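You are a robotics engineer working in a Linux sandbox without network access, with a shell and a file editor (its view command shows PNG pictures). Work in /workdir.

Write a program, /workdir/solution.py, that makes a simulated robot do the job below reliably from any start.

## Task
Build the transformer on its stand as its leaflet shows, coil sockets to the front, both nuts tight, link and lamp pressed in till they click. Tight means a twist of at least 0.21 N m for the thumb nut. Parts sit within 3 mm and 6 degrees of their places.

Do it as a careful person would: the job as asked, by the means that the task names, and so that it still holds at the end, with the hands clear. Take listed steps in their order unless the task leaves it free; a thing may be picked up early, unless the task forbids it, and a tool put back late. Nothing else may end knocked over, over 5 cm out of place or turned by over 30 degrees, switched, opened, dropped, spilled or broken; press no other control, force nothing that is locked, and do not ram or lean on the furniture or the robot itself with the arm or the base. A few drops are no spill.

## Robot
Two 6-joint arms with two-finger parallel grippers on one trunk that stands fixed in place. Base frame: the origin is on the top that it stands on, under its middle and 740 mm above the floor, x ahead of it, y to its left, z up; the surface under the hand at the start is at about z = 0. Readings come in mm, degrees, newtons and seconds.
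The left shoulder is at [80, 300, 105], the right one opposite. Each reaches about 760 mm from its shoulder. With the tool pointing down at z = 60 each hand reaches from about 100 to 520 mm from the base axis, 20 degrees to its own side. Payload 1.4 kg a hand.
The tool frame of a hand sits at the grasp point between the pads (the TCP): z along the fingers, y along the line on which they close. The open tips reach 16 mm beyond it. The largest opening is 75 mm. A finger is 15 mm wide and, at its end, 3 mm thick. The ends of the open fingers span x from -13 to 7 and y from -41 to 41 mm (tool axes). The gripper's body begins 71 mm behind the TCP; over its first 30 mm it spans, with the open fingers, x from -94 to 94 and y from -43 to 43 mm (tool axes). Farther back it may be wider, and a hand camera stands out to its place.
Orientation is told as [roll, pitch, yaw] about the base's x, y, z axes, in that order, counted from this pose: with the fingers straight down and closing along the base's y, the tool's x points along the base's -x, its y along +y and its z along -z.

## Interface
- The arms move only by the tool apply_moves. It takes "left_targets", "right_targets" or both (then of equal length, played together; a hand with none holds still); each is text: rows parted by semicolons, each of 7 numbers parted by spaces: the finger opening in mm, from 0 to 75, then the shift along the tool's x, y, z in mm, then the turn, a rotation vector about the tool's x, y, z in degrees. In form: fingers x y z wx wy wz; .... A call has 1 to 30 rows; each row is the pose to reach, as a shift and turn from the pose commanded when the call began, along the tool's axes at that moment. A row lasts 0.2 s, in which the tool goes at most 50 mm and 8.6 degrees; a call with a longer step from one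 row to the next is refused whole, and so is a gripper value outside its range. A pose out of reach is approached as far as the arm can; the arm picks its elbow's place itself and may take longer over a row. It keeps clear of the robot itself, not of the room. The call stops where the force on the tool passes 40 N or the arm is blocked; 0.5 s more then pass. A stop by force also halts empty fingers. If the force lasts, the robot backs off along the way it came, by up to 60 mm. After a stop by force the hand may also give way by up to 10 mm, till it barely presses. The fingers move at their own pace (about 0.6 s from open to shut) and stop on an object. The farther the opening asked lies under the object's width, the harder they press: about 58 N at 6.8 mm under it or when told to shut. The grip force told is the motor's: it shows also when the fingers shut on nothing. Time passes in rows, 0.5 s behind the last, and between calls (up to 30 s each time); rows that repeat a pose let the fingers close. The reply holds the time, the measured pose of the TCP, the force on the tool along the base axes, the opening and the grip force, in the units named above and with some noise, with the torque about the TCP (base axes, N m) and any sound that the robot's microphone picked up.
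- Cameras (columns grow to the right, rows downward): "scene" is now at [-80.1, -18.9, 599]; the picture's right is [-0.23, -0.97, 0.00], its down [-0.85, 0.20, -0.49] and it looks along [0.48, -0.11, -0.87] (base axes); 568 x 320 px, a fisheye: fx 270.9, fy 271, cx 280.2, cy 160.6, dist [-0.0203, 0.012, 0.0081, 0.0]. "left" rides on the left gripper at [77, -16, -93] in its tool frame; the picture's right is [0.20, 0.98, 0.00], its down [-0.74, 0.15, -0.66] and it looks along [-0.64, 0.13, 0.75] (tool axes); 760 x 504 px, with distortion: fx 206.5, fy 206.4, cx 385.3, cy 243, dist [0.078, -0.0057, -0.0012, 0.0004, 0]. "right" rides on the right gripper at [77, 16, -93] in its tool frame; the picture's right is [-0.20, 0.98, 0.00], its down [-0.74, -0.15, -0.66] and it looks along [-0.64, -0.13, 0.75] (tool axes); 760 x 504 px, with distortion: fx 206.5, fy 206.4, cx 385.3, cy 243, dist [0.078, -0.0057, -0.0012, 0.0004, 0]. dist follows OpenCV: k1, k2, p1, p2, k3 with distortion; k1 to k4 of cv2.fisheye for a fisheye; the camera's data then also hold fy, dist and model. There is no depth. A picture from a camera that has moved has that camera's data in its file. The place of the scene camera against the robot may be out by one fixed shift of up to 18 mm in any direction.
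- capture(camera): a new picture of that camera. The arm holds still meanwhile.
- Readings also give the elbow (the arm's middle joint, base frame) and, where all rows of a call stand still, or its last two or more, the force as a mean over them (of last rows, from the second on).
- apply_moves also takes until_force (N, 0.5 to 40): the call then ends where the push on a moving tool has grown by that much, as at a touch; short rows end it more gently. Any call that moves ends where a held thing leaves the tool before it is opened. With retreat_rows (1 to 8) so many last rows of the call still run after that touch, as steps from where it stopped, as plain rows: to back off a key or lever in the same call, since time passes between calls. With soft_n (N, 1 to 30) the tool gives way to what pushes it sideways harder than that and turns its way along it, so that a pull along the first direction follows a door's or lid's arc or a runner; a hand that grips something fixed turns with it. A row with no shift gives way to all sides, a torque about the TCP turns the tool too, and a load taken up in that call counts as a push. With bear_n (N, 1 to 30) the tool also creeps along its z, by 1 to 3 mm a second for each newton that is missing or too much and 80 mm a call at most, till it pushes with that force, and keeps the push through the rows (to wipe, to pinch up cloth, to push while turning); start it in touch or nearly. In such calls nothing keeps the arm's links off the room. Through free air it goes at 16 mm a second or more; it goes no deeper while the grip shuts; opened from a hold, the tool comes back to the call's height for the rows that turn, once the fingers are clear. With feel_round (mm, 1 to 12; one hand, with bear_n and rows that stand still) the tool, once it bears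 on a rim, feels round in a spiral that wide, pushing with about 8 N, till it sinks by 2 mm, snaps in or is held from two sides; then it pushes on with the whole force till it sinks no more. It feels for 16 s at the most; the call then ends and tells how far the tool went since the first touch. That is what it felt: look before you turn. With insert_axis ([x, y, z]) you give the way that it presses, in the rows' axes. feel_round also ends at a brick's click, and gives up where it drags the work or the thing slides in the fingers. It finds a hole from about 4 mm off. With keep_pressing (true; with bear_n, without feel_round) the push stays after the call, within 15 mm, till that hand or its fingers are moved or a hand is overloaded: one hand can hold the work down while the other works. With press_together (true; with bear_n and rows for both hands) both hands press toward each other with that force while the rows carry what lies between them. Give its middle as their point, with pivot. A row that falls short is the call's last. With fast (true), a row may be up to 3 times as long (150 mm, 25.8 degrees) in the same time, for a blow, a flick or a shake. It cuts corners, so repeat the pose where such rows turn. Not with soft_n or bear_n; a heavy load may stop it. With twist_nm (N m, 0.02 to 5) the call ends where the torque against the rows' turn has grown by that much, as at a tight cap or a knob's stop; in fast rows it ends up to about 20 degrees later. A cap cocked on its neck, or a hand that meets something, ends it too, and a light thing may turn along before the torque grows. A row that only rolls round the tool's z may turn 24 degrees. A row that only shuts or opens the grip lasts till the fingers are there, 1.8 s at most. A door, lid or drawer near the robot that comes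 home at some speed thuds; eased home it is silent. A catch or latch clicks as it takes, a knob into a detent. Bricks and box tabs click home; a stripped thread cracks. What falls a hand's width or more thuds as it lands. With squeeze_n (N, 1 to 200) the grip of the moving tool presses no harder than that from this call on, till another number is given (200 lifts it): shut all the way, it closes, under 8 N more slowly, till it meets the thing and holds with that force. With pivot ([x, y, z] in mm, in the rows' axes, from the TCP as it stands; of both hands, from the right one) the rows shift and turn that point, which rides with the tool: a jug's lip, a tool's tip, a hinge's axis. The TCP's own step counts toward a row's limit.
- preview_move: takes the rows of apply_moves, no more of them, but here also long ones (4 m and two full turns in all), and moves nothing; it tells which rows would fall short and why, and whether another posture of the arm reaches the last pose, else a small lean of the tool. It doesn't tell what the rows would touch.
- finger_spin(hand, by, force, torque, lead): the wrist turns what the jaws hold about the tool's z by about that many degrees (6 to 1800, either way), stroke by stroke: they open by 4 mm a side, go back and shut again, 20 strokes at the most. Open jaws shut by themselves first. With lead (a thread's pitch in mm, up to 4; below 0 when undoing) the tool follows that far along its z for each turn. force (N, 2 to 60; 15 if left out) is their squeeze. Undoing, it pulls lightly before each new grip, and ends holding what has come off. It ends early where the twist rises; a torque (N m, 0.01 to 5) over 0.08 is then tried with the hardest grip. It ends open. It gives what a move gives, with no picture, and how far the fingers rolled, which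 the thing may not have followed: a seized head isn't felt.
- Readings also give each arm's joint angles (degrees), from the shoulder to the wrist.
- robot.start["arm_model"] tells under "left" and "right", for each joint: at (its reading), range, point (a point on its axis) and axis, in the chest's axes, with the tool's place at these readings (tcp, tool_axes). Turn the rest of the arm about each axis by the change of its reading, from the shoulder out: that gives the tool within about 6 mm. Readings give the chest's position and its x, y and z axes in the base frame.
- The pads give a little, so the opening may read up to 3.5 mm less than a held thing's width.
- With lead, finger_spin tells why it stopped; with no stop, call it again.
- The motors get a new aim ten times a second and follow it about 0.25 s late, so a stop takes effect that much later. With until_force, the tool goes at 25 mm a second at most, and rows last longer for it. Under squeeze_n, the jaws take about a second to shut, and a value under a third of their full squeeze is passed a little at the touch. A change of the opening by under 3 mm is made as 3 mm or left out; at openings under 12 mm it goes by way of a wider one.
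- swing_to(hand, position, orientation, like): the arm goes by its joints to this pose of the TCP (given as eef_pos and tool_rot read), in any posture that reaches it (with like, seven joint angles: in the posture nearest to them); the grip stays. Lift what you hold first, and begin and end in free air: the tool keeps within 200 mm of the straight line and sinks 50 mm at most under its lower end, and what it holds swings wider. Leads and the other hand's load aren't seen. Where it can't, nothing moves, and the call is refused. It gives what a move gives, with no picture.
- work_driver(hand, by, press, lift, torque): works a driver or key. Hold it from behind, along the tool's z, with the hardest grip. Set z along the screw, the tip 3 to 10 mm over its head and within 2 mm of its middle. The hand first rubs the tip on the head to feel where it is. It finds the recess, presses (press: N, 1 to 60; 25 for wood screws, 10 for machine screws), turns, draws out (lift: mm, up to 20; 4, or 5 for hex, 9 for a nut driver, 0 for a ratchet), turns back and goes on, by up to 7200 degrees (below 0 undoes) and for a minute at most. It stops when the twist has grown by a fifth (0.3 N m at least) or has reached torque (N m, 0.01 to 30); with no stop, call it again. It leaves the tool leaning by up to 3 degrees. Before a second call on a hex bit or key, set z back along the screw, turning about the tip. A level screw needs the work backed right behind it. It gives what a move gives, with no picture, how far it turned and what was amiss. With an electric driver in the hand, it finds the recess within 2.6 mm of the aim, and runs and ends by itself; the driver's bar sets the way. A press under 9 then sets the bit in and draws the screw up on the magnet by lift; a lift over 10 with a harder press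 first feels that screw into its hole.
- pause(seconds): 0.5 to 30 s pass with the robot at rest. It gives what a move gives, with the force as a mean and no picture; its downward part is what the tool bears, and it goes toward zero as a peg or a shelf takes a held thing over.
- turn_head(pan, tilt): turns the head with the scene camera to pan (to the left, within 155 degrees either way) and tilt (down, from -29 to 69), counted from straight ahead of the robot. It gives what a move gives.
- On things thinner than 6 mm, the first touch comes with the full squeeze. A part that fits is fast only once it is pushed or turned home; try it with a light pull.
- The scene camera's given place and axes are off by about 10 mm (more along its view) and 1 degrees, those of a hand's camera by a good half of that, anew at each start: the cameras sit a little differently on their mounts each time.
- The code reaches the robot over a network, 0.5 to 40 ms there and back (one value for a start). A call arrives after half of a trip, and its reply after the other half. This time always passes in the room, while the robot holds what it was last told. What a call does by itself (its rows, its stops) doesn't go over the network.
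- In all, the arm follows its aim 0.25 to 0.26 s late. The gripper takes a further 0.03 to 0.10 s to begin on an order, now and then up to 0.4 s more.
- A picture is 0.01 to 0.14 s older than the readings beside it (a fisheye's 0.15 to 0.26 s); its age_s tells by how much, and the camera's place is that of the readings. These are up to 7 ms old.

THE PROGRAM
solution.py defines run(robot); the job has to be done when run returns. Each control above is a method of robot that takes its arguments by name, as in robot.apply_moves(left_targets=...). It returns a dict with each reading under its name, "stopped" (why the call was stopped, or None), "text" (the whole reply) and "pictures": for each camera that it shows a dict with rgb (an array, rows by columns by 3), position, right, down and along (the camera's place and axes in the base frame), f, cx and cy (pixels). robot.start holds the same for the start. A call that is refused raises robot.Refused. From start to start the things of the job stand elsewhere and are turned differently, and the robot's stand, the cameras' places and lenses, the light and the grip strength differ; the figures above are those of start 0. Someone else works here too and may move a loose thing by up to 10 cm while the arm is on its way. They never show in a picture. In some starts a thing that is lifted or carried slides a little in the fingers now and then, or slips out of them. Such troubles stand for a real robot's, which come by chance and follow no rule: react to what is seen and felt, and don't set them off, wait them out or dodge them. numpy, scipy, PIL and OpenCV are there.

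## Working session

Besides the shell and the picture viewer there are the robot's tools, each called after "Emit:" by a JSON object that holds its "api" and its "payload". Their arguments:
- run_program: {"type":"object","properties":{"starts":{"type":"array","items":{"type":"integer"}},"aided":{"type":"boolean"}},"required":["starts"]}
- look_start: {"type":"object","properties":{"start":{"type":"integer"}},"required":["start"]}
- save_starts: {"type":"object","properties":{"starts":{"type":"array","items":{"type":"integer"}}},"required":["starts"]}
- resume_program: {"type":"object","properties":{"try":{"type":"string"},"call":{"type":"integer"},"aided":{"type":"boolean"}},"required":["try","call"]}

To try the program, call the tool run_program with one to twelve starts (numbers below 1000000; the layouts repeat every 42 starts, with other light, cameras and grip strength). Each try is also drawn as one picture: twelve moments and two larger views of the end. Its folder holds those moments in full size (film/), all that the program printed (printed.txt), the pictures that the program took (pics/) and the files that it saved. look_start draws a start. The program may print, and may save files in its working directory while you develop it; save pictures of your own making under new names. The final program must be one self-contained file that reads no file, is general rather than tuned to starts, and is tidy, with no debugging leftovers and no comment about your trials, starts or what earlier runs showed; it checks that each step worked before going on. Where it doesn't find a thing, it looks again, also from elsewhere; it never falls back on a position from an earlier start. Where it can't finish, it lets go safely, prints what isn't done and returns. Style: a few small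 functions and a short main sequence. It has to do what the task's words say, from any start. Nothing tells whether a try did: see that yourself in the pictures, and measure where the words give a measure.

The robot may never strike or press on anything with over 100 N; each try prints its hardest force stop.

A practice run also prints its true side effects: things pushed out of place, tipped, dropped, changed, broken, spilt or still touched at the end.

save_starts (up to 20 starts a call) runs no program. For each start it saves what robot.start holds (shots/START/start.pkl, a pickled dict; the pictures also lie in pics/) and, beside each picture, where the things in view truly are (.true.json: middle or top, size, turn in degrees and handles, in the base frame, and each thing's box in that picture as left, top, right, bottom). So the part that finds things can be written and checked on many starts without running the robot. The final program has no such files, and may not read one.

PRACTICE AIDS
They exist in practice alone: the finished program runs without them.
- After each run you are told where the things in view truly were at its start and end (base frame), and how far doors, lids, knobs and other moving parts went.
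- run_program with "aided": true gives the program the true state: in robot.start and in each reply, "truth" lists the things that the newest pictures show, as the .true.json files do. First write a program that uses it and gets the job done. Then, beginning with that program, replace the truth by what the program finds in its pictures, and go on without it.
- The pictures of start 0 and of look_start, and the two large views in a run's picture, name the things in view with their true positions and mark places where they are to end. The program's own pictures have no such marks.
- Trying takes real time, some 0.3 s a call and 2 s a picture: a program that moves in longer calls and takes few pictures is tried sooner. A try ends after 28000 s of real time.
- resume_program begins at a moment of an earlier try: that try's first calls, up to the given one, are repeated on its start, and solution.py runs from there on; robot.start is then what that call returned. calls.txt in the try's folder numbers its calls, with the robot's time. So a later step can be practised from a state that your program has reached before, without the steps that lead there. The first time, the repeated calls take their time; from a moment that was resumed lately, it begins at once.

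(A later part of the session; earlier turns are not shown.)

Emit:
{"api": "run_program", "payload": {"starts": [0,2,5,6,9,10,11,12,13,14,16,17], "aided": true}}

```text
start 0: the program ran to its end; ended at 1406 s after 840 calls; force stops 0; side effects: none; picture: runs/027_start0/film.png
truly, at the start (base frame, mm): iron core middle [137.0, 50.0, 35.0], turned -46.0 degrees; red coil middle [189.0, -121.0, 23.0], turned 16.0 degrees; blue coil middle [234.0, 68.0, 23.0], turned -63.0 degrees; iron yoke middle [475.0, -247.0, 10.0], turned -114.0 degrees; clamp bar middle [450.0, -38.0, 6.0], turned 66.0 degrees; thumb nut middle [327.0, 95.0, 8.0], turned -104.0 degrees; thumb nut middle [208.0, -203.0, 8.0], turned -85.0 degrees; yellow bridging link middle [288.0, -216.0, 6.0], turned 86.0 degrees; white lamp block middle [336.0, -303.0, 8.0], turned 133.0 degrees; small beech holder middle [386.0, -268.0, 10.0], turned -101.0 degrees; green patch lead middle [368.0, 267.0, 3.0]; red patch lead middle [368.0, 345.0, 3.0]; green banana plug middle [261.0, 287.0, 6.0], turned -90.0 degrees; red banana plug middle [261.0, 325.0, 6.0], turned -90.0 degrees; green banana plug middle [261.0, 247.0, 6.0], turned -90.0 degrees; red banana plug middle [261.0, 365.0, 6.0], turned -90.0 degrees
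truly, at the end (base frame, mm): iron core middle [335.0, -70.0, 51.0], turned 90.0 degrees; red coil middle [325.0, -35.0, 59.0], turned -90.0 degrees; blue coil middle [325.0, -105.0, 59.0], turned -90.0 degrees; iron yoke middle [335.0, -69.0, 96.0], turned -90.0 degrees; clamp bar middle [336.0, -69.0, 112.0], turned 90.0 degrees; thumb nut middle [335.0, 6.0, 125.0], turned -91.0 degrees; thumb nut middle [335.0, -146.0, 125.0], turned -66.0 degrees; yellow bridging link middle [300.0, -35.0, 63.0], turned 90.0 degrees; white lamp block middle [300.0, -105.0, 70.0], turned 88.0 degrees; three keycap middle [234.0, -494.0, 7.0], turned -67.0 degrees; five keycap middle [235.0, -441.0, 7.0], turned -114.0 degrees; equals keycap middle [288.0, -496.0, 7.0], turned -62.0 degrees; minus keycap middle [288.0, -438.0, 7.0], turned -70.0 degrees; six keycap middle [338.0, -496.0, 7.0], turned -94.0 degrees; seven keycap middle [337.0, -438.0, 7.0], turned -69.0 degrees; kit calculator case middle [340.0, -630.0, 18.0], turned -90.0 degrees

Mishap: the blue coil is not where it was.
Mishap: the lamp is not seen to sit in its place.
DONE
core[ 0.8 -0.4 -0.1] red[-0.4 0.5 0.2] blue[ 0.5 -0.2 0.2] yoke[0. 1.2 0.1] clamp[0.9 0.5 0.1] left[ 0.1 -0.1 0.1] right[0.3 0.2 0.2] link[ 0.8 -1.4 -1.4] lamp[-1.3 0.4 -0.1] [0, 0, 0, 0, 0, 0, 0, 0, 0] 168/0.25 102/0.16 6/0.57 104/0.51 4/0.51 6/0.59
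cpu 236 rss 391

start 2: the program ran to its end; ended at 1439 s after 894 calls; force stops 0; side effects: none; picture: runs/027_start2/film.png
truly, at the start (base frame, mm): iron core middle [451.0, 102.0, 35.0], turned -25.0 degrees; red coil middle [199.0, -239.0, 23.0], turned 58.0 degrees; blue coil middle [267.0, 134.0, 23.0], turned -42.0 degrees; iron yoke middle [457.0, -235.0, 10.0], turned -78.0 degrees; clamp bar middle [478.0, -71.0, 6.0], turned -107.0 degrees; thumb nut middle [346.0, 166.0, 8.0], turned 147.0 degrees; thumb nut middle [274.0, -314.0, 8.0], turned -160.0 degrees; yellow bridging link middle [381.0, -217.0, 24.0], turned -85.0 degrees; white lamp block middle [172.0, -100.0, 8.0], turned 158.0 degrees; green patch lead middle [368.0, 267.0, 3.0]; small beech holder middle [384.0, -248.0, 10.0], turned -85.0 degrees; red patch lead middle [368.0, 345.0, 3.0]; green banana plug middle [261.0, 287.0, 6.0], turned -90.0 degrees; red banana plug middle [261.0, 325.0, 6.0], turned -90.0 degrees; green banana plug middle [261.0, 247.0, 6.0], turned -90.0 degrees; red banana plug middle [261.0, 365.0, 6.0], turned -90.0 degrees
truly, at the end (base frame, mm): iron core middle [335.0, -70.0, 51.0], turned -90.0 degrees; red coil middle [325.0, -35.0, 59.0], turned -90.0 degrees; blue coil middle [324.0, -105.0, 59.0], turned -90.0 degrees; iron yoke middle [336.0, -69.0, 96.0], turned 90.0 degrees; clamp bar middle [335.0, -70.0, 112.0], turned -90.0 degrees; thumb nut middle [335.0, -146.0, 125.0], turned 69.0 degrees; thumb nut middle [335.0, 6.0, 125.0], turned -77.0 degrees; yellow bridging link middle [300.0, -34.0, 63.0], turned -89.0 degrees; white lamp block middle [299.0, -105.0, 70.0], turned 89.0 degrees; three keycap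 middle [234.0, -494.0, 7.0], turned -67.0 degrees; five keycap middle [235.0, -441.0, 7.0], turned -114.0 degrees; equals keycap middle [288.0, -496.0, 7.0], turned -62.0 degrees; minus keycap middle [288.0, -438.0, 7.0], turned -70.0 degrees; six keycap middle [338.0, -496.0, 7.0], turned -94.0 degrees; kit calculator case middle [340.0, -630.0, 18.0], turned -90.0 degrees; seven keycap middle [337.0, -438.0, 7.0], turned -69.0 degrees

Mishap: the lamp is not seen to sit in its place.
DONE
core[ 0.4 0.4 -0.1] red[ 0.2 0.4 -0.1] blue[0.2 0.1 0.3] yoke[ 0.8 -0.4 0.3] clamp[ 0.4 -0.7 0.6] left[ 0.1 -0.3 -0.2] right[0.8 0.3 0.1] link[-3.3 0.6 -1. ] lamp[-1.7 -0.6 -0.4] [0, 0, 0, 0, 0, 0, 0, 0, 0] 252/0.26 66/0.13 6/0.51 82/0.52 4/0.48 4/0.45
cpu 230 rss 501

start 5: the program ran to its end; ended at 1285 s after 778 calls; force stops 0; side effects: none; picture: runs/027_start5/film.png
truly, at the start (base frame, mm): iron core middle [359.0, 177.0, 35.0], turned -86.0 degrees; red coil middle [178.0, -118.0, 23.0], turned -60.0 degrees; blue coil middle [247.0, 72.0, 23.0], turned -75.0 degrees; iron yoke middle [527.0, -309.0, 10.0], turned -16.0 degrees; clamp bar middle [460.0, -163.0, 6.0], turned -106.0 degrees; thumb nut middle [470.0, -18.0, 8.0], turned 28.0 degrees; thumb nut middle [173.0, -214.0, 8.0], turned -139.0 degrees; yellow bridging link middle [352.0, -232.0, 24.0], turned -88.0 degrees; white lamp block middle [215.0, -356.0, 8.0], turned 123.0 degrees; green patch lead middle [368.0, 267.0, 3.0]; small beech holder middle [353.0, -263.0, 10.0], turned -88.0 degrees; red patch lead middle [368.0, 345.0, 3.0]; green banana plug middle [261.0, 287.0, 6.0], turned -90.0 degrees; red banana plug middle [261.0, 325.0, 6.0], turned -90.0 degrees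; green banana plug middle [261.0, 247.0, 6.0], turned -90.0 degrees; red banana plug middle [261.0, 365.0, 6.0], turned -90.0 degrees
truly, at the end (base frame, mm): iron core middle [335.0, -70.0, 51.0], turned -90.0 degrees; red coil middle [325.0, -35.0, 59.0], turned -90.0 degrees; blue coil middle [325.0, -105.0, 59.0], turned -90.0 degrees; iron yoke middle [335.0, -70.0, 96.0], turned 90.0 degrees; clamp bar middle [335.0, -71.0, 112.0], turned -90.0 degrees; thumb nut middle [335.0, 6.0, 125.0], turned -19.0 degrees; thumb nut middle [335.0, -146.0, 125.0], turned 121.0 degrees; yellow bridging link middle [300.0, -35.0, 63.0], turned -90.0 degrees; white lamp block middle [300.0, -105.0, 70.0], turned 89.0 degrees; three keycap middle [234.0, -494.0, 7.0], turned -67.0 degrees; five keycap middle [235.0, -441.0, 7.0], turned -114.0 degrees; equals keycap middle [288.0, -496.0, 7.0], turned -62.0 degrees; minus keycap middle [288.0, -438.0, 7.0], turned -70.0 degrees; six keycap middle [338.0, -496.0, 7.0], turned -94.0 degrees; seven keycap middle [337.0, -438.0, 7.0], turned -69.0 degrees; kit calculator case middle [340.0, -630.0, 18.0], turned -90.0 degrees
holder 0.19x3
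Mishap: the left arm was stopped: stopped in row 5 (left hand): the held thing left the tool; the commanded pose is now the measured one.
DONE
core[ 0.4 -0.2 -0.1] red[0.3 0.4 0.5] blue[ 0.2 -0.4 0.5] yoke[0.3 0.4 0.4] clamp[-0.3 -0.9 0.2] left[-0.3 -0.2 -0.2] right[0.1 0.2 0.2] link[-3.3 0.8 -0.8] lamp[ 1.4 -0.6 -2.4] [0, 0, 0, 0, 0, 0, 0, 0, 0] 156/0.13 96/0.16 4/0.48 42/0.48 6/0.62 6/0.57
cpu 236 rss 390

start 6: the program ran to its end; ended at 1117 s after 710 calls; force stops 0; side effects: none; picture: runs/027_start6/film.png
truly, at the start (base frame, mm): iron core middle [393.0, -17.0, 35.0], turned 65.0 degrees; blue coil middle [162.0, -142.0, 23.0], turned -85.0 degrees; iron yoke middle [473.0, -459.0, 10.0], turned 57.0 degrees; clamp bar middle [474.0, -294.0, 6.0], turned -100.0 degrees; thumb nut middle [474.0, -146.0, 8.0], turned 54.0 degrees; thumb nut middle [121.0, -476.0, 8.0], turned 61.0 degrees; yellow bridging link middle [387.0, -418.0, 24.0], turned -94.0 degrees; white lamp block middle [175.0, -528.0, 8.0], turned 0.0 degrees; small beech holder middle [385.0, -449.0, 10.0], turned -94.0 degrees; red patch lead middle [368.0, 145.0, 3.0]; red banana plug middle [261.0, 165.0, 6.0], turned -90.0 degrees; transformer leaflet middle [621.0, -243.0, 133.0], turned -89.0 degrees; half adder chart middle [629.0, 310.0, 133.0], turned -90.0 degrees; red banana plug middle [261.0, 125.0, 6.0], turned -90.0 degrees; green patch lead middle [368.0, 67.0, 3.0]; green banana plug middle [261.0, 87.0, 6.0], turned -90.0 degrees
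truly, at the end (base frame, mm): iron core middle [335.0, -270.0, 51.0], turned 90.0 degrees; red coil middle [325.0, -235.0, 59.0], turned -90.0 degrees; blue coil middle [325.0, -305.0, 59.0], turned -90.0 degrees; iron yoke middle [337.0, -271.0, 96.0], turned 90.0 degrees; clamp bar middle [335.0, -270.0, 112.0], turned -90.0 degrees; thumb nut middle [335.0, -194.0, 125.0], turned -37.0 degrees; thumb nut middle [335.0, -346.0, 125.0], turned 17.0 degrees; yellow bridging link middle [300.0, -235.0, 63.0], turned -89.0 degrees; white lamp block middle [301.0, -306.0, 70.0], turned 89.0 degrees; five keycap middle [235.0, -641.0, 7.0], turned -114.0 degrees; minus keycap middle [288.0, -638.0, 7.0], turned -70.0 degrees; three keycap middle [234.0, -694.0, 7.0], turned -67.0 degrees; seven keycap middle [337.0, -638.0, 7.0], turned -69.0 degrees; equals keycap middle [288.0, -696.0, 7.0], turned -62.0 degrees; small beech holder middle [384.0, -449.0, 10.0], turned -94.0 degrees; six keycap middle [338.0, -696.0, 7.0], turned -94.0 degrees
lamp 0.4x3
DONE
core[ 0.7 -0.1 -0. ] red[-0.4 -0.  0.4] blue[ 0.4 -0.9 0.5] yoke[ 1.3 -0.7 -0. ] clamp[-0.1 -0.6 -0.4] left[-0.3 -0.1 0. ] right[-0.3 0.  0.1] link[-2.1 1. -1.1] lamp[-0.4 0.2 -1.6] [0, 0, 0, 0, 0, 0, 0, 0, 0] 156/0.14 126/0.15 4/0.49 28/0.46 4/0.49 6/0.52
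cpu 162 rss 354

start 9: the program ran to its end; ended at 1281 s after 826 calls; force stops 0; side effects: none; picture: runs/027_start9/film.png
truly, at the start (base frame, mm): iron core middle [468.0, 156.0, 35.0], turned -146.0 degrees; red coil middle [182.0, -148.0, 23.0], turned -86.0 degrees; blue coil middle [276.0, 135.0, 23.0], turned 76.0 degrees; iron yoke middle [483.0, -339.0, 10.0], turned -171.0 degrees; clamp bar middle [452.0, -137.0, 6.0], turned -87.0 degrees; thumb nut middle [383.0, 70.0, 8.0], turned 57.0 degrees; thumb nut middle [226.0, -278.0, 8.0], turned 81.0 degrees; yellow bridging link middle [286.0, -225.0, 6.0], turned 84.0 degrees; white lamp block middle [315.0, -306.0, 8.0], turned -17.0 degrees; small beech holder middle [380.0, -255.0, 10.0], turned -90.0 degrees; green patch lead middle [368.0, 267.0, 3.0]; red patch lead middle [368.0, 345.0, 3.0]; green banana plug middle [261.0, 287.0, 6.0], turned -90.0 degrees; red banana plug middle [261.0, 325.0, 6.0], turned -90.0 degrees; green banana plug middle [261.0, 247.0, 6.0], turned -90.0 degrees; zero keycap middle [391.0, -441.0, 7.0], turned -120.0 degrees
truly, at the end (base frame, mm): iron core middle [335.0, -70.0, 51.0], turned -90.0 degrees; red coil middle [324.0, -34.0, 59.0], turned -90.0 degrees; blue coil middle [324.0, -104.0, 59.0], turned -90.0 degrees; iron yoke middle [335.0, -69.0, 96.0], turned -89.0 degrees; clamp bar middle [336.0, -69.0, 112.0], turned -90.0 degrees; thumb nut middle [335.0, 6.0, 125.0], turned 26.0 degrees; thumb nut middle [335.0, -146.0, 125.0], turned 94.0 degrees; yellow bridging link middle [300.0, -34.0, 63.0], turned 90.0 degrees; white lamp block middle [299.0, -105.0, 70.0], turned 89.0 degrees; three keycap middle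 [234.0, -494.0, 7.0], turned -67.0 degrees; five keycap middle [235.0, -441.0, 7.0], turned -114.0 degrees; equals keycap middle [288.0, -496.0, 7.0], turned -62.0 degrees; minus keycap middle [288.0, -438.0, 7.0], turned -70.0 degrees; six keycap middle [338.0, -496.0, 7.0], turned -94.0 degrees; seven keycap middle [337.0, -438.0, 7.0], turned -69.0 degrees; kit calculator case middle [340.0, -630.0, 18.0], turned -90.0 degrees

DONE
core[ 0.2 0.4 -0.3] red[ 0.2 0.5 -0.1] blue[ 0.2 -0.1 0.3] yoke[-0.1 0.6 0. ] clamp[0.4 0.5 0.1] left[0.2 0.1 0. ] right[-0.1 -0.1 0.2] link[ 0.1 0.9 -1.9] lamp[-0.9 -0.2 -2. ] [0, 0, 0, 0, 0, 0, 0, 0, 0] 156/0.17 60/0.16 6/0.5 72/0.46 6/0.56 4/0.48
cpu 204 rss 498

start 10: the program ran to its end; ended at 1138 s after 750 calls; force stops 0; side effects: none; picture: runs/027_start10/film.png
truly, at the start (base frame, mm): iron core middle [390.0, -20.0, 35.0], turned 153.0 degrees; red coil middle [294.0, -424.0, 23.0], turned -83.0 degrees; blue coil middle [136.0, -166.0, 23.0], turned -3.0 degrees; iron yoke middle [151.0, -456.0, 10.0], turned 152.0 degrees; clamp bar middle [467.0, -411.0, 6.0], turned 68.0 degrees; thumb nut middle [418.0, -104.0, 8.0], turned -159.0 degrees; thumb nut middle [290.0, -506.0, 8.0], turned 121.0 degrees; yellow bridging link middle [380.0, -425.0, 24.0], turned -97.0 degrees; white lamp block middle [341.0, -106.0, 8.0], turned 56.0 degrees; five keycap middle [235.0, -641.0, 7.0], turned -114.0 degrees; three keycap middle [234.0, -694.0, 7.0], turned -67.0 degrees; minus keycap middle [288.0, -638.0, 7.0], turned -70.0 degrees; equals keycap middle [288.0, -696.0, 7.0], turned -62.0 degrees; seven keycap middle [337.0, -638.0, 7.0], turned -69.0 degrees; red patch lead middle [368.0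, 145.0, 3.0]; six keycap middle [338.0, -696.0, 7.0], turned -94.0 degrees
truly, at the end (base frame, mm): iron core middle [335.0, -270.0, 51.0], turned 90.0 degrees; red coil middle [325.0, -235.0, 59.0], turned -90.0 degrees; blue coil middle [324.0, -305.0, 59.0], turned -90.0 degrees; iron yoke middle [335.0, -270.0, 96.0], turned 90.0 degrees; clamp bar middle [335.0, -270.0, 112.0], turned 90.0 degrees; thumb nut middle [335.0, -194.0, 125.0], turned -166.0 degrees; thumb nut middle [335.0, -346.0, 125.0], turned 133.0 degrees; yellow bridging link middle [300.0, -235.0, 63.0], turned -89.0 degrees; white lamp block middle [300.0, -306.0, 72.0], turned 90.0 degrees; small beech holder middle [375.0, -456.0, 10.0], turned -97.0 degrees; transformer leaflet middle [629.0, -270.0, 133.0], turned -90.0 degrees; zero keycap middle [391.0, -641.0, 7.0], turned -120.0 degrees; green banana plug middle [261.0, 47.0, 6.0], turned -90.0 degrees; green patch lead middle [368.0, 67.0, 3.0]; display module middle [460.0, -665.0, 6.0], turned -86.0 degrees; green banana plug middle [261.0, 87.0, 6.0], turned -90.0 degrees

Mishap: the clamp bar is not where it was.
Mishap: no hand can press on the lamp.
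Mishap: no hand can press on the lamp.
Mishap: no hand can press on the lamp.
Mishap: no hand can press on the lamp.
Mishap: no hand can press on the lamp.
Mishap: no hand can press on the lamp.

  File "solution.py", line 1914, in body
    persist(assemble, cell, thing); cell.done.append(thing.name)
    ~~~~~~~^^^^^^^^^^^^^^^^^^^^^^^
  File "solution.py", line 1694, in persist
    raise Failed(reason)
<run_path>.Failed: no hand can press on the lamp

core[ 0.4 -0.3 -0.1] red[0.3 0.3 0.4] blue[ 0.3 -0.1 0.3] yoke[0.3 0.3 0.1] clamp[0.5 0.3 0.5] left[ 0.1 -0.1 0.1] right[0.2 0.4 0. ] link[-3.7 0.3 -0.5] lamp[-0.3 -0.5 -2. ] [0, 0, 0, 0, 3, 0, 0, 0, 0] 144/0.13 108/0.14 10/0.48 40/0.5 4/0.6 6/0.45
cpu 162 rss 357

start 11: the program ran to its end; ended at 1239 s after 723 calls; force stops 0; side effects: none; picture: runs/027_start11/film.png
truly, at the start (base frame, mm): iron core middle [350.0, 127.0, 35.0], turned 65.0 degrees; red coil middle [165.0, -262.0, 23.0], turned -44.0 degrees; blue coil middle [140.0, 5.0, 23.0], turned -102.0 degrees; iron yoke middle [412.0, -294.0, 10.0], turned -136.0 degrees; clamp bar middle [63.0, -110.0, 6.0], turned -12.0 degrees; thumb nut middle [430.0, -83.0, 8.0], turned -17.0 degrees; thumb nut middle [220.0, -346.0, 8.0], turned 10.0 degrees; yellow bridging link middle [308.0, -302.0, 24.0], turned -85.0 degrees; white lamp block middle [371.0, -9.0, 8.0], turned -166.0 degrees; red patch lead middle [318.0, 295.0, 3.0]; small beech holder middle [311.0, -333.0, 10.0], turned -85.0 degrees; green patch lead middle [318.0, 217.0, 3.0]; red banana plug middle [211.0, 315.0, 6.0], turned -90.0 degrees; red banana plug middle [211.0, 275.0, 6.0], turned -90.0 degrees; green banana plug middle [211.0, 237.0, 6.0],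 turned -90.0 degrees; zero keycap middle [341.0, -491.0, 7.0], turned -120.0 degrees
truly, at the end (base frame, mm): iron core middle [285.0, -120.0, 51.0], turned 89.0 degrees; red coil middle [275.0, -85.0, 59.0], turned -91.0 degrees; blue coil middle [274.0, -155.0, 59.0], turned -91.0 degrees; iron yoke middle [286.0, -119.0, 96.0], turned -90.0 degrees; clamp bar middle [285.0, -119.0, 112.0], turned -90.0 degrees; thumb nut middle [285.0, -44.0, 125.0], turned -64.0 degrees; thumb nut middle [285.0, -196.0, 125.0], turned 65.0 degrees; yellow bridging link middle [250.0, -85.0, 63.0], turned -91.0 degrees; white lamp block middle [249.0, -155.0, 70.0], turned 87.0 degrees; three keycap middle [184.0, -544.0, 7.0], turned -67.0 degrees; five keycap middle [185.0, -491.0, 7.0], turned -114.0 degrees; equals keycap middle [238.0, -546.0, 7.0], turned -62.0 degrees; minus keycap middle [238.0, -488.0, 7.0], turned -70.0 degrees; six keycap middle [288.0, -546.0, 7.0], turned -94.0 degrees; seven keycap middle [287.0, -488.0, 7.0], turned -69.0 degrees; two keycap middle [340.0, -547.0, 7.0], turned -66.0 degrees

DONE
core[ 0.3 -0.2 -0.3] red[-1.  0.1 -0. ] blue[-0.4 -0.5 0.6] yoke[1.3 0.6 0.2] clamp[-0.1 -0.1 0.7] left[ 0.3 -0.5 -0.2] right[ 0.1 -0.3 0.1] link[-2.9 0.6 -1. ] lamp[-0.2 0.5 -0.1] [0, 0, 0, 0, 0, 0, 0, 0, 1] 132/0.13 54/0.14 12/0.5 18/0.48 4/0.56 6/0.49
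cpu 187 rss 384

start 12: the program ran to its end; ended at 1345 s after 829 calls; force stops 0; side effects: none; picture: runs/027_start12/film.png
truly, at the start (base frame, mm): iron core middle [162.0, -93.0, 35.0], turned 153.0 degrees; red coil middle [208.0, -245.0, 23.0], turned -103.0 degrees; blue coil middle [279.0, 84.0, 23.0], turned -146.0 degrees; iron yoke middle [463.0, -322.0, 10.0], turned 42.0 degrees; clamp bar middle [469.0, -154.0, 6.0], turned 115.0 degrees; thumb nut middle [383.0, 34.0, 8.0], turned 26.0 degrees; thumb nut middle [305.0, -340.0, 8.0], turned 134.0 degrees; yellow bridging link middle [309.0, -267.0, 6.0], turned -169.0 degrees; white lamp block middle [459.0, 31.0, 8.0], turned 170.0 degrees; small beech holder middle [380.0, -305.0, 10.0], turned -90.0 degrees; red patch lead middle [368.0, 295.0, 3.0]; green patch lead middle [368.0, 217.0, 3.0]; red banana plug middle [261.0, 315.0, 6.0], turned -90.0 degrees; red banana plug middle [261.0, 275.0, 6.0], turned -90.0 degrees; green banana plug middle [261.0, 237.0, 6.0], turned -90.0 degrees; green banana plug middle [261.0, 197.0, 6.0], turned -90.0 degrees
truly, at the end (base frame, mm): iron core middle [335.0, -120.0, 51.0], turned -90.0 degrees; red coil middle [325.0, -85.0, 59.0], turned -90.0 degrees; blue coil middle [324.0, -154.0, 59.0], turned -90.0 degrees; iron yoke middle [336.0, -120.0, 96.0], turned 90.0 degrees; clamp bar middle [336.0, -119.0, 112.0], turned -90.0 degrees; thumb nut middle [335.0, -44.0, 125.0], turned 63.0 degrees; thumb nut middle [335.0, -196.0, 125.0], turned 69.0 degrees; yellow bridging link middle [300.0, -84.0, 63.0], turned 90.0 degrees; white lamp block middle [300.0, -155.0, 70.0], turned 90.0 degrees; three keycap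 middle [234.0, -544.0, 7.0], turned -67.0 degrees; five keycap middle [235.0, -491.0, 7.0], turned -114.0 degrees; equals keycap middle [288.0, -546.0, 7.0], turned -62.0 degrees; minus keycap middle [288.0, -488.0, 7.0], turned -70.0 degrees; six keycap middle [338.0, -546.0, 7.0], turned -94.0 degrees; seven keycap middle [337.0, -488.0, 7.0], turned -69.0 degrees; two keycap middle [390.0, -547.0, 7.0], turned -66.0 degrees

Mishap: the red coil is not where it was.
DONE
core[ 0.3 0.4 -0.2] red[ 0.3 -0.2 0.2] blue[ 0.1 -0.1 0.3] yoke[ 0.6 -0.4 0.1] clamp[0.6 0.1 0.2] left[-0.1 -0.5 -0.2] right[ 0.  0.2 -0.1] link[-0.5 0.9 -1.2] lamp[ 0.9 -0.6 -2.1] [0, 0, 0, 0, 0, 0, 0, 0, 0] 78/0.17 42/0.13 10/0.46 102/0.48 6/0.58 4/0.46
cpu 212 rss 390

start 13: the program ran to its end; ended at 1625 s after 937 calls; force stops 0; side effects: none; picture: runs/027_start13/film.png
truly, at the start (base frame, mm): iron core middle [459.0, 187.0, 35.0], turned -15.0 degrees; red coil middle [162.0, -214.0, 23.0], turned -77.0 degrees; blue coil middle [160.0, -2.0, 23.0], turned -143.0 degrees; iron yoke middle [466.0, -251.0, 10.0], turned 140.0 degrees; clamp bar middle [463.0, -68.0, 6.0], turned 75.0 degrees; thumb nut middle [277.0, 129.0, 8.0], turned -116.0 degrees; thumb nut middle [303.0, -328.0, 8.0], turned 94.0 degrees; yellow bridging link middle [325.0, -267.0, 6.0], turned -127.0 degrees; white lamp block middle [474.0, -329.0, 8.0], turned -118.0 degrees; green patch lead middle [368.0, 267.0, 3.0]; small beech holder middle [380.0, -255.0, 10.0], turned -90.0 degrees; red patch lead middle [368.0, 345.0, 3.0]; green banana plug middle [261.0, 287.0, 6.0], turned -90.0 degrees; red banana plug middle [261.0, 325.0, 6.0], turned -90.0 degrees; green banana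 plug middle [261.0, 247.0, 6.0], turned -90.0 degrees; red banana plug middle [261.0, 365.0, 6.0], turned -90.0 degrees
truly, at the end (base frame, mm): iron core middle [335.0, -70.0, 51.0], turned -90.0 degrees; red coil middle [324.0, -35.0, 59.0], turned -90.0 degrees; blue coil middle [324.0, -105.0, 59.0], turned -90.0 degrees; iron yoke middle [336.0, -71.0, 96.0], turned -90.0 degrees; clamp bar middle [335.0, -70.0, 112.0], turned 90.0 degrees; thumb nut middle [335.0, 6.0, 125.0], turned -159.0 degrees; thumb nut middle [335.0, -146.0, 125.0], turned 42.0 degrees; yellow bridging link middle [299.0, -35.0, 63.0], turned 91.0 degrees; white lamp block middle [299.0, -105.0, 70.0], turned 88.0 degrees; three keycap middle [234.0, -494.0, 7.0], turned -67.0 degrees; five keycap middle [235.0, -441.0, 7.0], turned -114.0 degrees; equals keycap middle [288.0, -496.0, 7.0], turned -62.0 degrees; minus keycap middle [288.0, -438.0, 7.0], turned -70.0 degrees; six keycap middle [338.0, -496.0, 7.0], turned -94.0 degrees; kit calculator case middle [340.0, -630.0, 18.0], turned -90.0 degrees; seven keycap middle [337.0, -438.0, 7.0], turned -69.0 degrees

Mishap: the right arm was stopped: stopped in row 17 (right hand): the held thing left the tool; the commanded pose is now the measured one.
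Mishap: the left arm was stopped: stopped in row 7 (left hand): the held thing left the tool; the commanded pose is now the measured one.
Mishap: something is in the left hand's way.
Mishap: the blue coil is not where it was.
Mishap: the yoke is not seen to sit in its place.
Mishap: the link is not seen to sit in its place.
Mishap: the lamp is not seen to sit in its place.
DONE
core[ 0.1 0. -0.8] red[0.4 0.3 0.3] blue[-0.7 -0.3 0.4] yoke[0.6 2. 0.3] yoke[0.3 1.3 0.1] clamp[ 0.2 -0.3 0.4] left[ 0.1 -0.2 -0.2] right[ 0.2 -0.2 -0. ] link[-0.8 1.7 -0.4] lamp[-0.  0.6 -0.2] [0, 0, 0, 1, 0, 0, 0, 0, 0, 0] 132/0.13 6/0.13 22/0.54 48/0.54 4/0.6 6/0.54
cpu 261 rss 503

start 14: the program ran to its end; ended at 1388 s after 759 calls; force stops 0; side effects: none; picture: runs/027_start14/film.png
truly, at the start (base frame, mm): iron core middle [186.0, -105.0, 35.0], turned 92.0 degrees; red coil middle [272.0, -341.0, 23.0], turned -77.0 degrees; blue coil middle [237.0, -7.0, 23.0], turned -64.0 degrees; iron yoke middle [475.0, -344.0, 10.0], turned -134.0 degrees; clamp bar middle [452.0, -122.0, 6.0], turned 117.0 degrees; thumb nut middle [386.0, 12.0, 8.0], turned 12.0 degrees; thumb nut middle [256.0, -410.0, 8.0], turned -71.0 degrees; yellow bridging link middle [367.0, -347.0, 24.0], turned -98.0 degrees; red patch lead middle [368.0, 245.0, 3.0]; small beech holder middle [363.0, -377.0, 10.0], turned -98.0 degrees; green patch lead middle [368.0, 167.0, 3.0]; red banana plug middle [261.0, 265.0, 6.0], turned -90.0 degrees; red banana plug middle [261.0, 225.0, 6.0], turned -90.0 degrees; green banana plug middle [261.0, 187.0, 6.0], turned -90.0 degrees; green banana plug middle [261.0, 147.0, 6.0], turned -90.0 degrees; half adder chart middle [629.0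, 410.0, 133.0], turned -90.0 degrees
truly, at the end (base frame, mm): iron core middle [335.0, -170.0, 51.0], turned 90.0 degrees; red coil middle [324.0, -135.0, 59.0], turned -90.0 degrees; blue coil middle [324.0, -205.0, 59.0], turned -90.0 degrees; iron yoke middle [336.0, -170.0, 96.0], turned -90.0 degrees; clamp bar middle [335.0, -169.0, 112.0], turned -90.0 degrees; thumb nut middle [335.0, -246.0, 125.0], turned -21.0 degrees; thumb nut middle [335.0, -94.0, 125.0], turned 42.0 degrees; yellow bridging link middle [299.0, -135.0, 63.0], turned -89.0 degrees; white lamp block middle [299.0, -206.0, 70.0], turned 90.0 degrees; five keycap middle [235.0, -541.0, 7.0], turned -114.0 degrees; three keycap middle [234.0, -594.0, 7.0], turned -67.0 degrees; minus keycap middle [288.0, -538.0, 7.0], turned -70.0 degrees; equals keycap middle [288.0, -596.0, 7.0], turned -62.0 degrees; seven keycap middle [337.0, -538.0, 7.0], turned -69.0 degrees; six keycap middle [338.0, -596.0, 7.0], turned -94.0 degrees; zero keycap middle [391.0, -541.0, 7.0], turned -120.0 degrees
core 0.16x8 BAD
Mishap: the lamp is not seen to sit in its place.
DONE
core[-0.5 -0.3 0. ] red[-0. -0.3 0.5] blue[ 0.4 -0.4 0.3] yoke[ 0.5 0.3 -0.1] clamp[0.3 0.1 0.6] left[ 0.1 -0.4 -0.2] right[-0.4 -0.1 -0.2] link[-3.1 0.9 -0.9] lamp[-1. -0.8 -0.2] [0, 0, 0, 0, 0, 0, 0, 0, 0] 114/0.25 42/0.2 10/0.49 30/0.46 6/0.57 4/0.48
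cpu 303 rss 387

start 16: the program ran to its end; ended at 1856 s after 1240 calls; force stops 0; side effects: none; picture: runs/027_start16/film.png
truly, at the start (base frame, mm): iron core middle [476.0, 199.0, 35.0], turned 104.0 degrees; red coil middle [225.0, -205.0, 23.0], turned -72.0 degrees; blue coil middle [135.0, -17.0, 23.0], turned 160.0 degrees; iron yoke middle [478.0, -271.0, 10.0], turned -85.0 degrees; clamp bar middle [449.0, 12.0, 6.0], turned -60.0 degrees; thumb nut middle [274.0, 167.0, 8.0], turned -115.0 degrees; thumb nut middle [252.0, -300.0, 8.0], turned -54.0 degrees; yellow bridging link middle [313.0, -288.0, 6.0], turned 112.0 degrees; white lamp block middle [548.0, -331.0, 8.0], turned 13.0 degrees; green patch lead middle [368.0, 267.0, 3.0]; small beech holder middle [380.0, -255.0, 10.0], turned -90.0 degrees; red patch lead middle [368.0, 345.0, 3.0]; green banana plug middle [261.0, 287.0, 6.0], turned -90.0 degrees; red banana plug middle [261.0, 325.0, 6.0], turned -90.0 degrees; green banana plug middle [261.0, 247.0, 6.0], turned -90.0 degrees; zero keycap middle [391.0, -441.0, 7.0], turned -120.0 degrees
truly, at the end (base frame, mm): iron core middle [335.0, -70.0, 51.0], turned 90.0 degrees; red coil middle [324.0, -35.0, 59.0], turned -90.0 degrees; blue coil middle [324.0, -105.0, 59.0], turned -90.0 degrees; iron yoke middle [336.0, -70.0, 96.0], turned 90.0 degrees; clamp bar middle [335.0, -69.0, 112.0], turned -90.0 degrees; thumb nut middle [335.0, 6.0, 125.0], turned 154.0 degrees; thumb nut middle [335.0, -146.0, 125.0], turned -118.0 degrees; yellow bridging link middle [300.0, -34.0, 63.0], turned 91.0 degrees; white lamp block middle [299.0, -105.0, 70.0], turned 90.0 degrees; three keycap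 middle [234.0, -494.0, 7.0], turned -67.0 degrees; five keycap middle [235.0, -441.0, 7.0], turned -114.0 degrees; equals keycap middle [288.0, -496.0, 7.0], turned -62.0 degrees; minus keycap middle [288.0, -438.0, 7.0], turned -70.0 degrees; six keycap middle [338.0, -496.0, 7.0], turned -94.0 degrees; seven keycap middle [337.0, -438.0, 7.0], turned -69.0 degrees; kit calculator case middle [340.0, -630.0, 18.0], turned -90.0 degrees

Mishap: the red coil does not go into its place.
DONE
core[ 0.2 0.7 -0.3] red[-0.4 -0.4 0.1] blue[-0.5 -1.2 0.5] yoke[ 0.6 -0.4 -0.1] clamp[-0.4 0.3 0.2] left[ 0.4 -0.3 0.1] right[-0. -0.4 0. ] link[-0.3 0.3 -0.6] lamp[ 3.2 -0.2 -2.3] [3, 0, 0, 1, 0, 0, 0, 0, 0] 78/0.15 102/0.18 4/0.46 40/0.5 4/0.65 10/0.54 10/0.59 4/0.55 4/0.51 126/0.51 8/0.46 4/0.56
cpu 295 rss 493

start 17: the program ran to its end; ended at 1716 s after 818 calls; force stops 0; side effects: none; picture: runs/027_start17/film.png
truly, at the start (base frame, mm): iron core middle [344.0, 198.0, 35.0], turned 132.0 degrees; red coil middle [311.0, -229.0, 23.0], turned 9.0 degrees; blue coil middle [207.0, 107.0, 23.0], turned -90.0 degrees; iron yoke middle [473.0, -234.0, 10.0], turned 145.0 degrees; clamp bar middle [473.0, -80.0, 6.0], turned -80.0 degrees; thumb nut middle [324.0, 74.0, 8.0], turned -7.0 degrees; thumb nut middle [172.0, -234.0, 8.0], turned 37.0 degrees; yellow bridging link middle [381.0, -220.0, 24.0], turned -92.0 degrees; white lamp block middle [144.0, -1.0, 8.0], turned 68.0 degrees; green patch lead middle [368.0, 267.0, 3.0]; small beech holder middle [380.0, -251.0, 10.0], turned -92.0 degrees; red patch lead middle [368.0, 345.0, 3.0]; green banana plug middle [261.0, 287.0, 6.0], turned -90.0 degrees; red banana plug middle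 [261.0, 325.0, 6.0], turned -90.0 degrees; green banana plug middle [261.0, 247.0, 6.0], turned -90.0 degrees; red banana plug middle [261.0, 365.0, 6.0], turned -90.0 degrees
truly, at the end (base frame, mm): iron core middle [335.0, -70.0, 51.0], turned 90.0 degrees; red coil middle [324.0, -35.0, 59.0], turned -90.0 degrees; blue coil middle [325.0, -105.0, 59.0], turned -90.0 degrees; iron yoke middle [335.0, -70.0, 96.0], turned -90.0 degrees; clamp bar middle [336.0, -70.0, 112.0], turned -90.0 degrees; thumb nut middle [335.0, 6.0, 125.0], turned 13.0 degrees; thumb nut middle [335.0, -146.0, 125.0], turned -86.0 degrees; yellow bridging link middle [299.0, -35.0, 63.0], turned -88.0 degrees; white lamp block middle [300.0, -106.0, 70.0], turned 90.0 degrees; three keycap middle [234.0, -494.0, 7.0], turned -67.0 degrees; five keycap middle [235.0, -441.0, 7.0], turned -114.0 degrees; equals keycap middle [288.0, -496.0, 7.0], turned -62.0 degrees; minus keycap middle [288.0, -438.0, 7.0], turned -70.0 degrees; six keycap middle [338.0, -496.0, 7.0], turned -94.0 degrees; seven keycap middle [337.0, -438.0, 7.0], turned -69.0 degrees; kit calculator case middle [340.0, -630.0, 18.0], turned -90.0 degrees
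holder 0.26x3
Mishap: the core is not seen to sit in its place.
Mishap: the blue coil is not where it was.
Mishap: the lamp is not seen to sit in its place.
Mishap: the lamp is nowhere in sight.
DONE
core[-0.3 -0.5 -0.5] red[-0.3 -0.2 0.3] blue[0.4 0.1 0.3] yoke[-0.  0.1 -0.2] clamp[ 0.2 -0.5 0.4] left[ 0.3 -0.1 -0.1] right[-0.2 -0.1 0.2] link[-3.1 0.4 -0.4] lamp[-1.5 -2. -0.1] [0, 0, 0, 0, 0, 0, 0, 0, 0] 156/0.14 144/0.13 4/0.51 56/0.45 4/0.63 4/0.45
cpu 738 rss 510
```

```bash
cd /workdir; grep -n "pressing\|seated l\|plan l" runs/027_start10/notes.txt; ls runs/027_start10; cat dev/lib.py; cat dev/z2.py dev/z4.py
```

```text
22:plan link 28.0 right 0 [  0.     1.    -0.     0.71  -0.    -0.71 -10.25   0.    36.25] 0.0 True
23:plan lamp 45.0 right 0 [  0.     1.     0.     0.92   0.    -0.38 -15.71   0.    29.01] 0.0 True
248:plan left nut 6.0 right 0 [-0.26  0.97  0.    0.37  0.1  -0.92 -4.62 -1.24 19.05] 0.0 True
275:seated left nut [ 0.14 -0.1   0.13  0.04  0.17  0.04]
550:plan link 28.0 right 0 [  0.     1.    -0.     0.71  -0.    -0.71 -10.25   0.    36.25] 0.0 True
579:seated link [-3.67  0.31 -0.5  -0.32 -0.21  0.86]
580:pressing link 19.65751611469847 right -18.0 40.0
592:plan lamp 46.0 right 0 [  0.     1.     0.     0.92   0.    -0.38 -15.71   0.    29.01] 0.0 True
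623:seated lamp [-0.31 -0.49 -2.02  0.42 -0.24 -0.05]
624:pressing lamp inf right -24.0 25.0
627:pressing lamp inf right -24.0 25.0
630:pressing lamp inf right -24.0 25.0
633:pressing lamp inf right -24.0 25.0
636:pressing lamp inf right -24.0 25.0
639:pressing lamp inf right -24.0 25.0
calls.txt
ck_blue.pkl
ck_clamp.pkl
ck_core.pkl
ck_left.pkl
ck_link.pkl
ck_mishap134.pkl
ck_mishap747.pkl
ck_mishap748.pkl
ck_mishap749.pkl
ck_mishap750.pkl
ck_red.pkl
ck_right.pkl
ck_survey.pkl
ck_tight.pkl
ck_yoke.pkl
film
film.png
log.pkl
notes.txt
pics
printed.txt
prof
solution.py
import glob,pickle,json,sys,time
for _f in sorted(glob.glob('/workdir/src/[a-y]_*.py')): exec(compile(open(_f).read(),_f,'exec'))
np.set_printoptions(precision=2,suppress=True,linewidth=170)
def load(s): return pickle.load(open(f'/workdir/shots/{s}/start.pkl','rb'))
def truth_pose(x):
    n=x['name']; c=x['centre']; y=x.get('yaw',0)
    kind=[k for k in('core','coil','yoke','bar','nut','link','lamp','holder') if k in n.split()]
    if not kind: return None
    kind=kind[0]; T=pose(c)@turn(2,y-90)
    if kind=='coil': return n.split()[0],pose((c[0],c[1],c[2]-23))@turn(2,y+90)@shift(10.5,0,0)
    if x['tilt']>45: T=T@turn(1,90)
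    T=T@shift(0,0,-x['size'][2]/2)
    if kind=='nut': T[2,3]-=.5
    return kind,T
def truth(s):
    out={}
    for f in sorted(glob.glob(f'/workdir/shots/{s}/pics/*.true.json')):
        for x in json.load(open(f))['things']:
            p=truth_pose(x)
            if p: out[(p[0],tuple(x['centre']))]=p
    return list(out.values())
SH=dict(core=CORE,yoke=YOKE,bar=BAR,nut=NUT,link=LINK,lamp=LAMP,holder=HOLDER,red=coil_shape('red'),blue=coil_shape('blue'),stand=STAND)
def draw(view,items,scale=1,gam=.7,flip=False):
    im=cv2.resize((255*(view.picture['rgb']/255.)**gam).astype(np.uint8),None,fx=scale,fy=scale,interpolation=cv2.INTER_CUBIC)
    for m,T in items:
        for u in view.edges(m,T,[b for b in items if b[1] is not T])[1]:
            x,y=((u+.5)*scale-.5).round().astype(int); im[y,x]=(0,255,0)
    return im[::-1,::-1].copy() if flip else im
def sheet(ims,cols,name='s'):
    ims=list(ims); h=max(i.shape[0] for i in ims); w=max(i.shape[1] for i in ims)
    ims=[np.pad(i,((0,h-i.shape[0]),(0,w-i.shape[1]),(0,0))) for i in ims]
    while len(ims)%cols: ims.append(ims[0]*0)
    cv2.imwrite(f'/workdir/pics/{name}.png',np.vstack([np.hstack(ims[i:i+cols]) for i in range(0,len(ims),cols)])[...,::-1])
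STANDS=pickle.load(open('/workdir/dev/stands.pkl','rb'))
def true_stand(s):
    p=STANDS[s%42][:2,3]; return shift(round((p[0]-335.5)/50)*50+335.5,round((p[1]+70)/50)*50-70,0)
def log_of(run):
    f=open(f'/workdir/runs/{run}/log.pkl','rb'); L=[]
    while True:
        try: l=pickle.load(f)
        except Exception: return L
        if isinstance(l,list): return l
        L.append(l)
def view_of(l):
    hand=inv(l[7]); r=[(FINGER_SHAPE, hand @ np.diag([1, s, 1, 1]) @ shift(y=l[6] / 2)) for s in pm(1)] + [(PALM_SHAPE, hand)]
    v=View(l[2],l[3],r); v.table=l[4]; v.side=l[1]; return v
def survey_of(run):
    L=log_of(run); end=[l for l in L if l[0]=='end'][0]; V=[view_of(l) for l in L if l[0]=='look' and l[8]]
    for v,p in zip(V,end[3]): v.pose=p
    s=int(run.split('start')[1]); W=end[1]@inv(true_stand(s))
    return V,end[1],[(k,W@T) for k,T in truth(s%42)],end
def cell_of(run,label):
    g=globals(); src=open('/workdir/src/z_dev.py').read(); 
    if 'restore' not in g:
        exec(src[src.index('def restore'):src.index('def truth_pose')],g)
    class R: pass
    return restore(R,f'/workdir/runs/{run}/ck_{label}.pkl')
def note(*a): pass
exec(open('/workdir/dev/lib.py').read())
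run,which,b,a=sys.argv[1],int(sys.argv[2]),int(sys.argv[3]),int(sys.argv[4])
L=log_of(run); idx=[i for i,l in enumerate(L) if l[0]=='mishap']
i=idx[which]
for l in L[i-b:i+a]:
    if l[0]=='move': print('mv',l[1][0],'want',l[2].round(1),'cmd-q',(l[3]-l[4]).round(1),'want-q',(l[2]-l[4]).round(1),l[7][:3,3].round(1),l[9][l[1]+'_contact_force'],l[9][l[1]+'_width'])
    elif l[0]=='look': print('look',round(l[9],2))
    else: print(*[str(x)[:170] for x in l])
exec(open('/workdir/dev/lib.py').read())
run=sys.argv[1]; L=log_of(run); looks=[l for l in L if l[0]=='look']; ims=[]
for k in map(int,sys.argv[2:]):
    l=looks[k]; v=view_of(l)
    name={'core':'core','red coil':'red','blue coil':'blue','yoke':'yoke','clamp bar':'bar','left nut':'nut','right nut':'nut'}
    items=[(SH[name.get(n,n)],T) for n,T in l[12]]
    if l[11]: items.append((SH[name.get(l[11][0],l[11][0])],l[3]@inv(l[7])@inv(l[11][1])))
    ims.append(draw(v,items))
sheet(ims,2)
```

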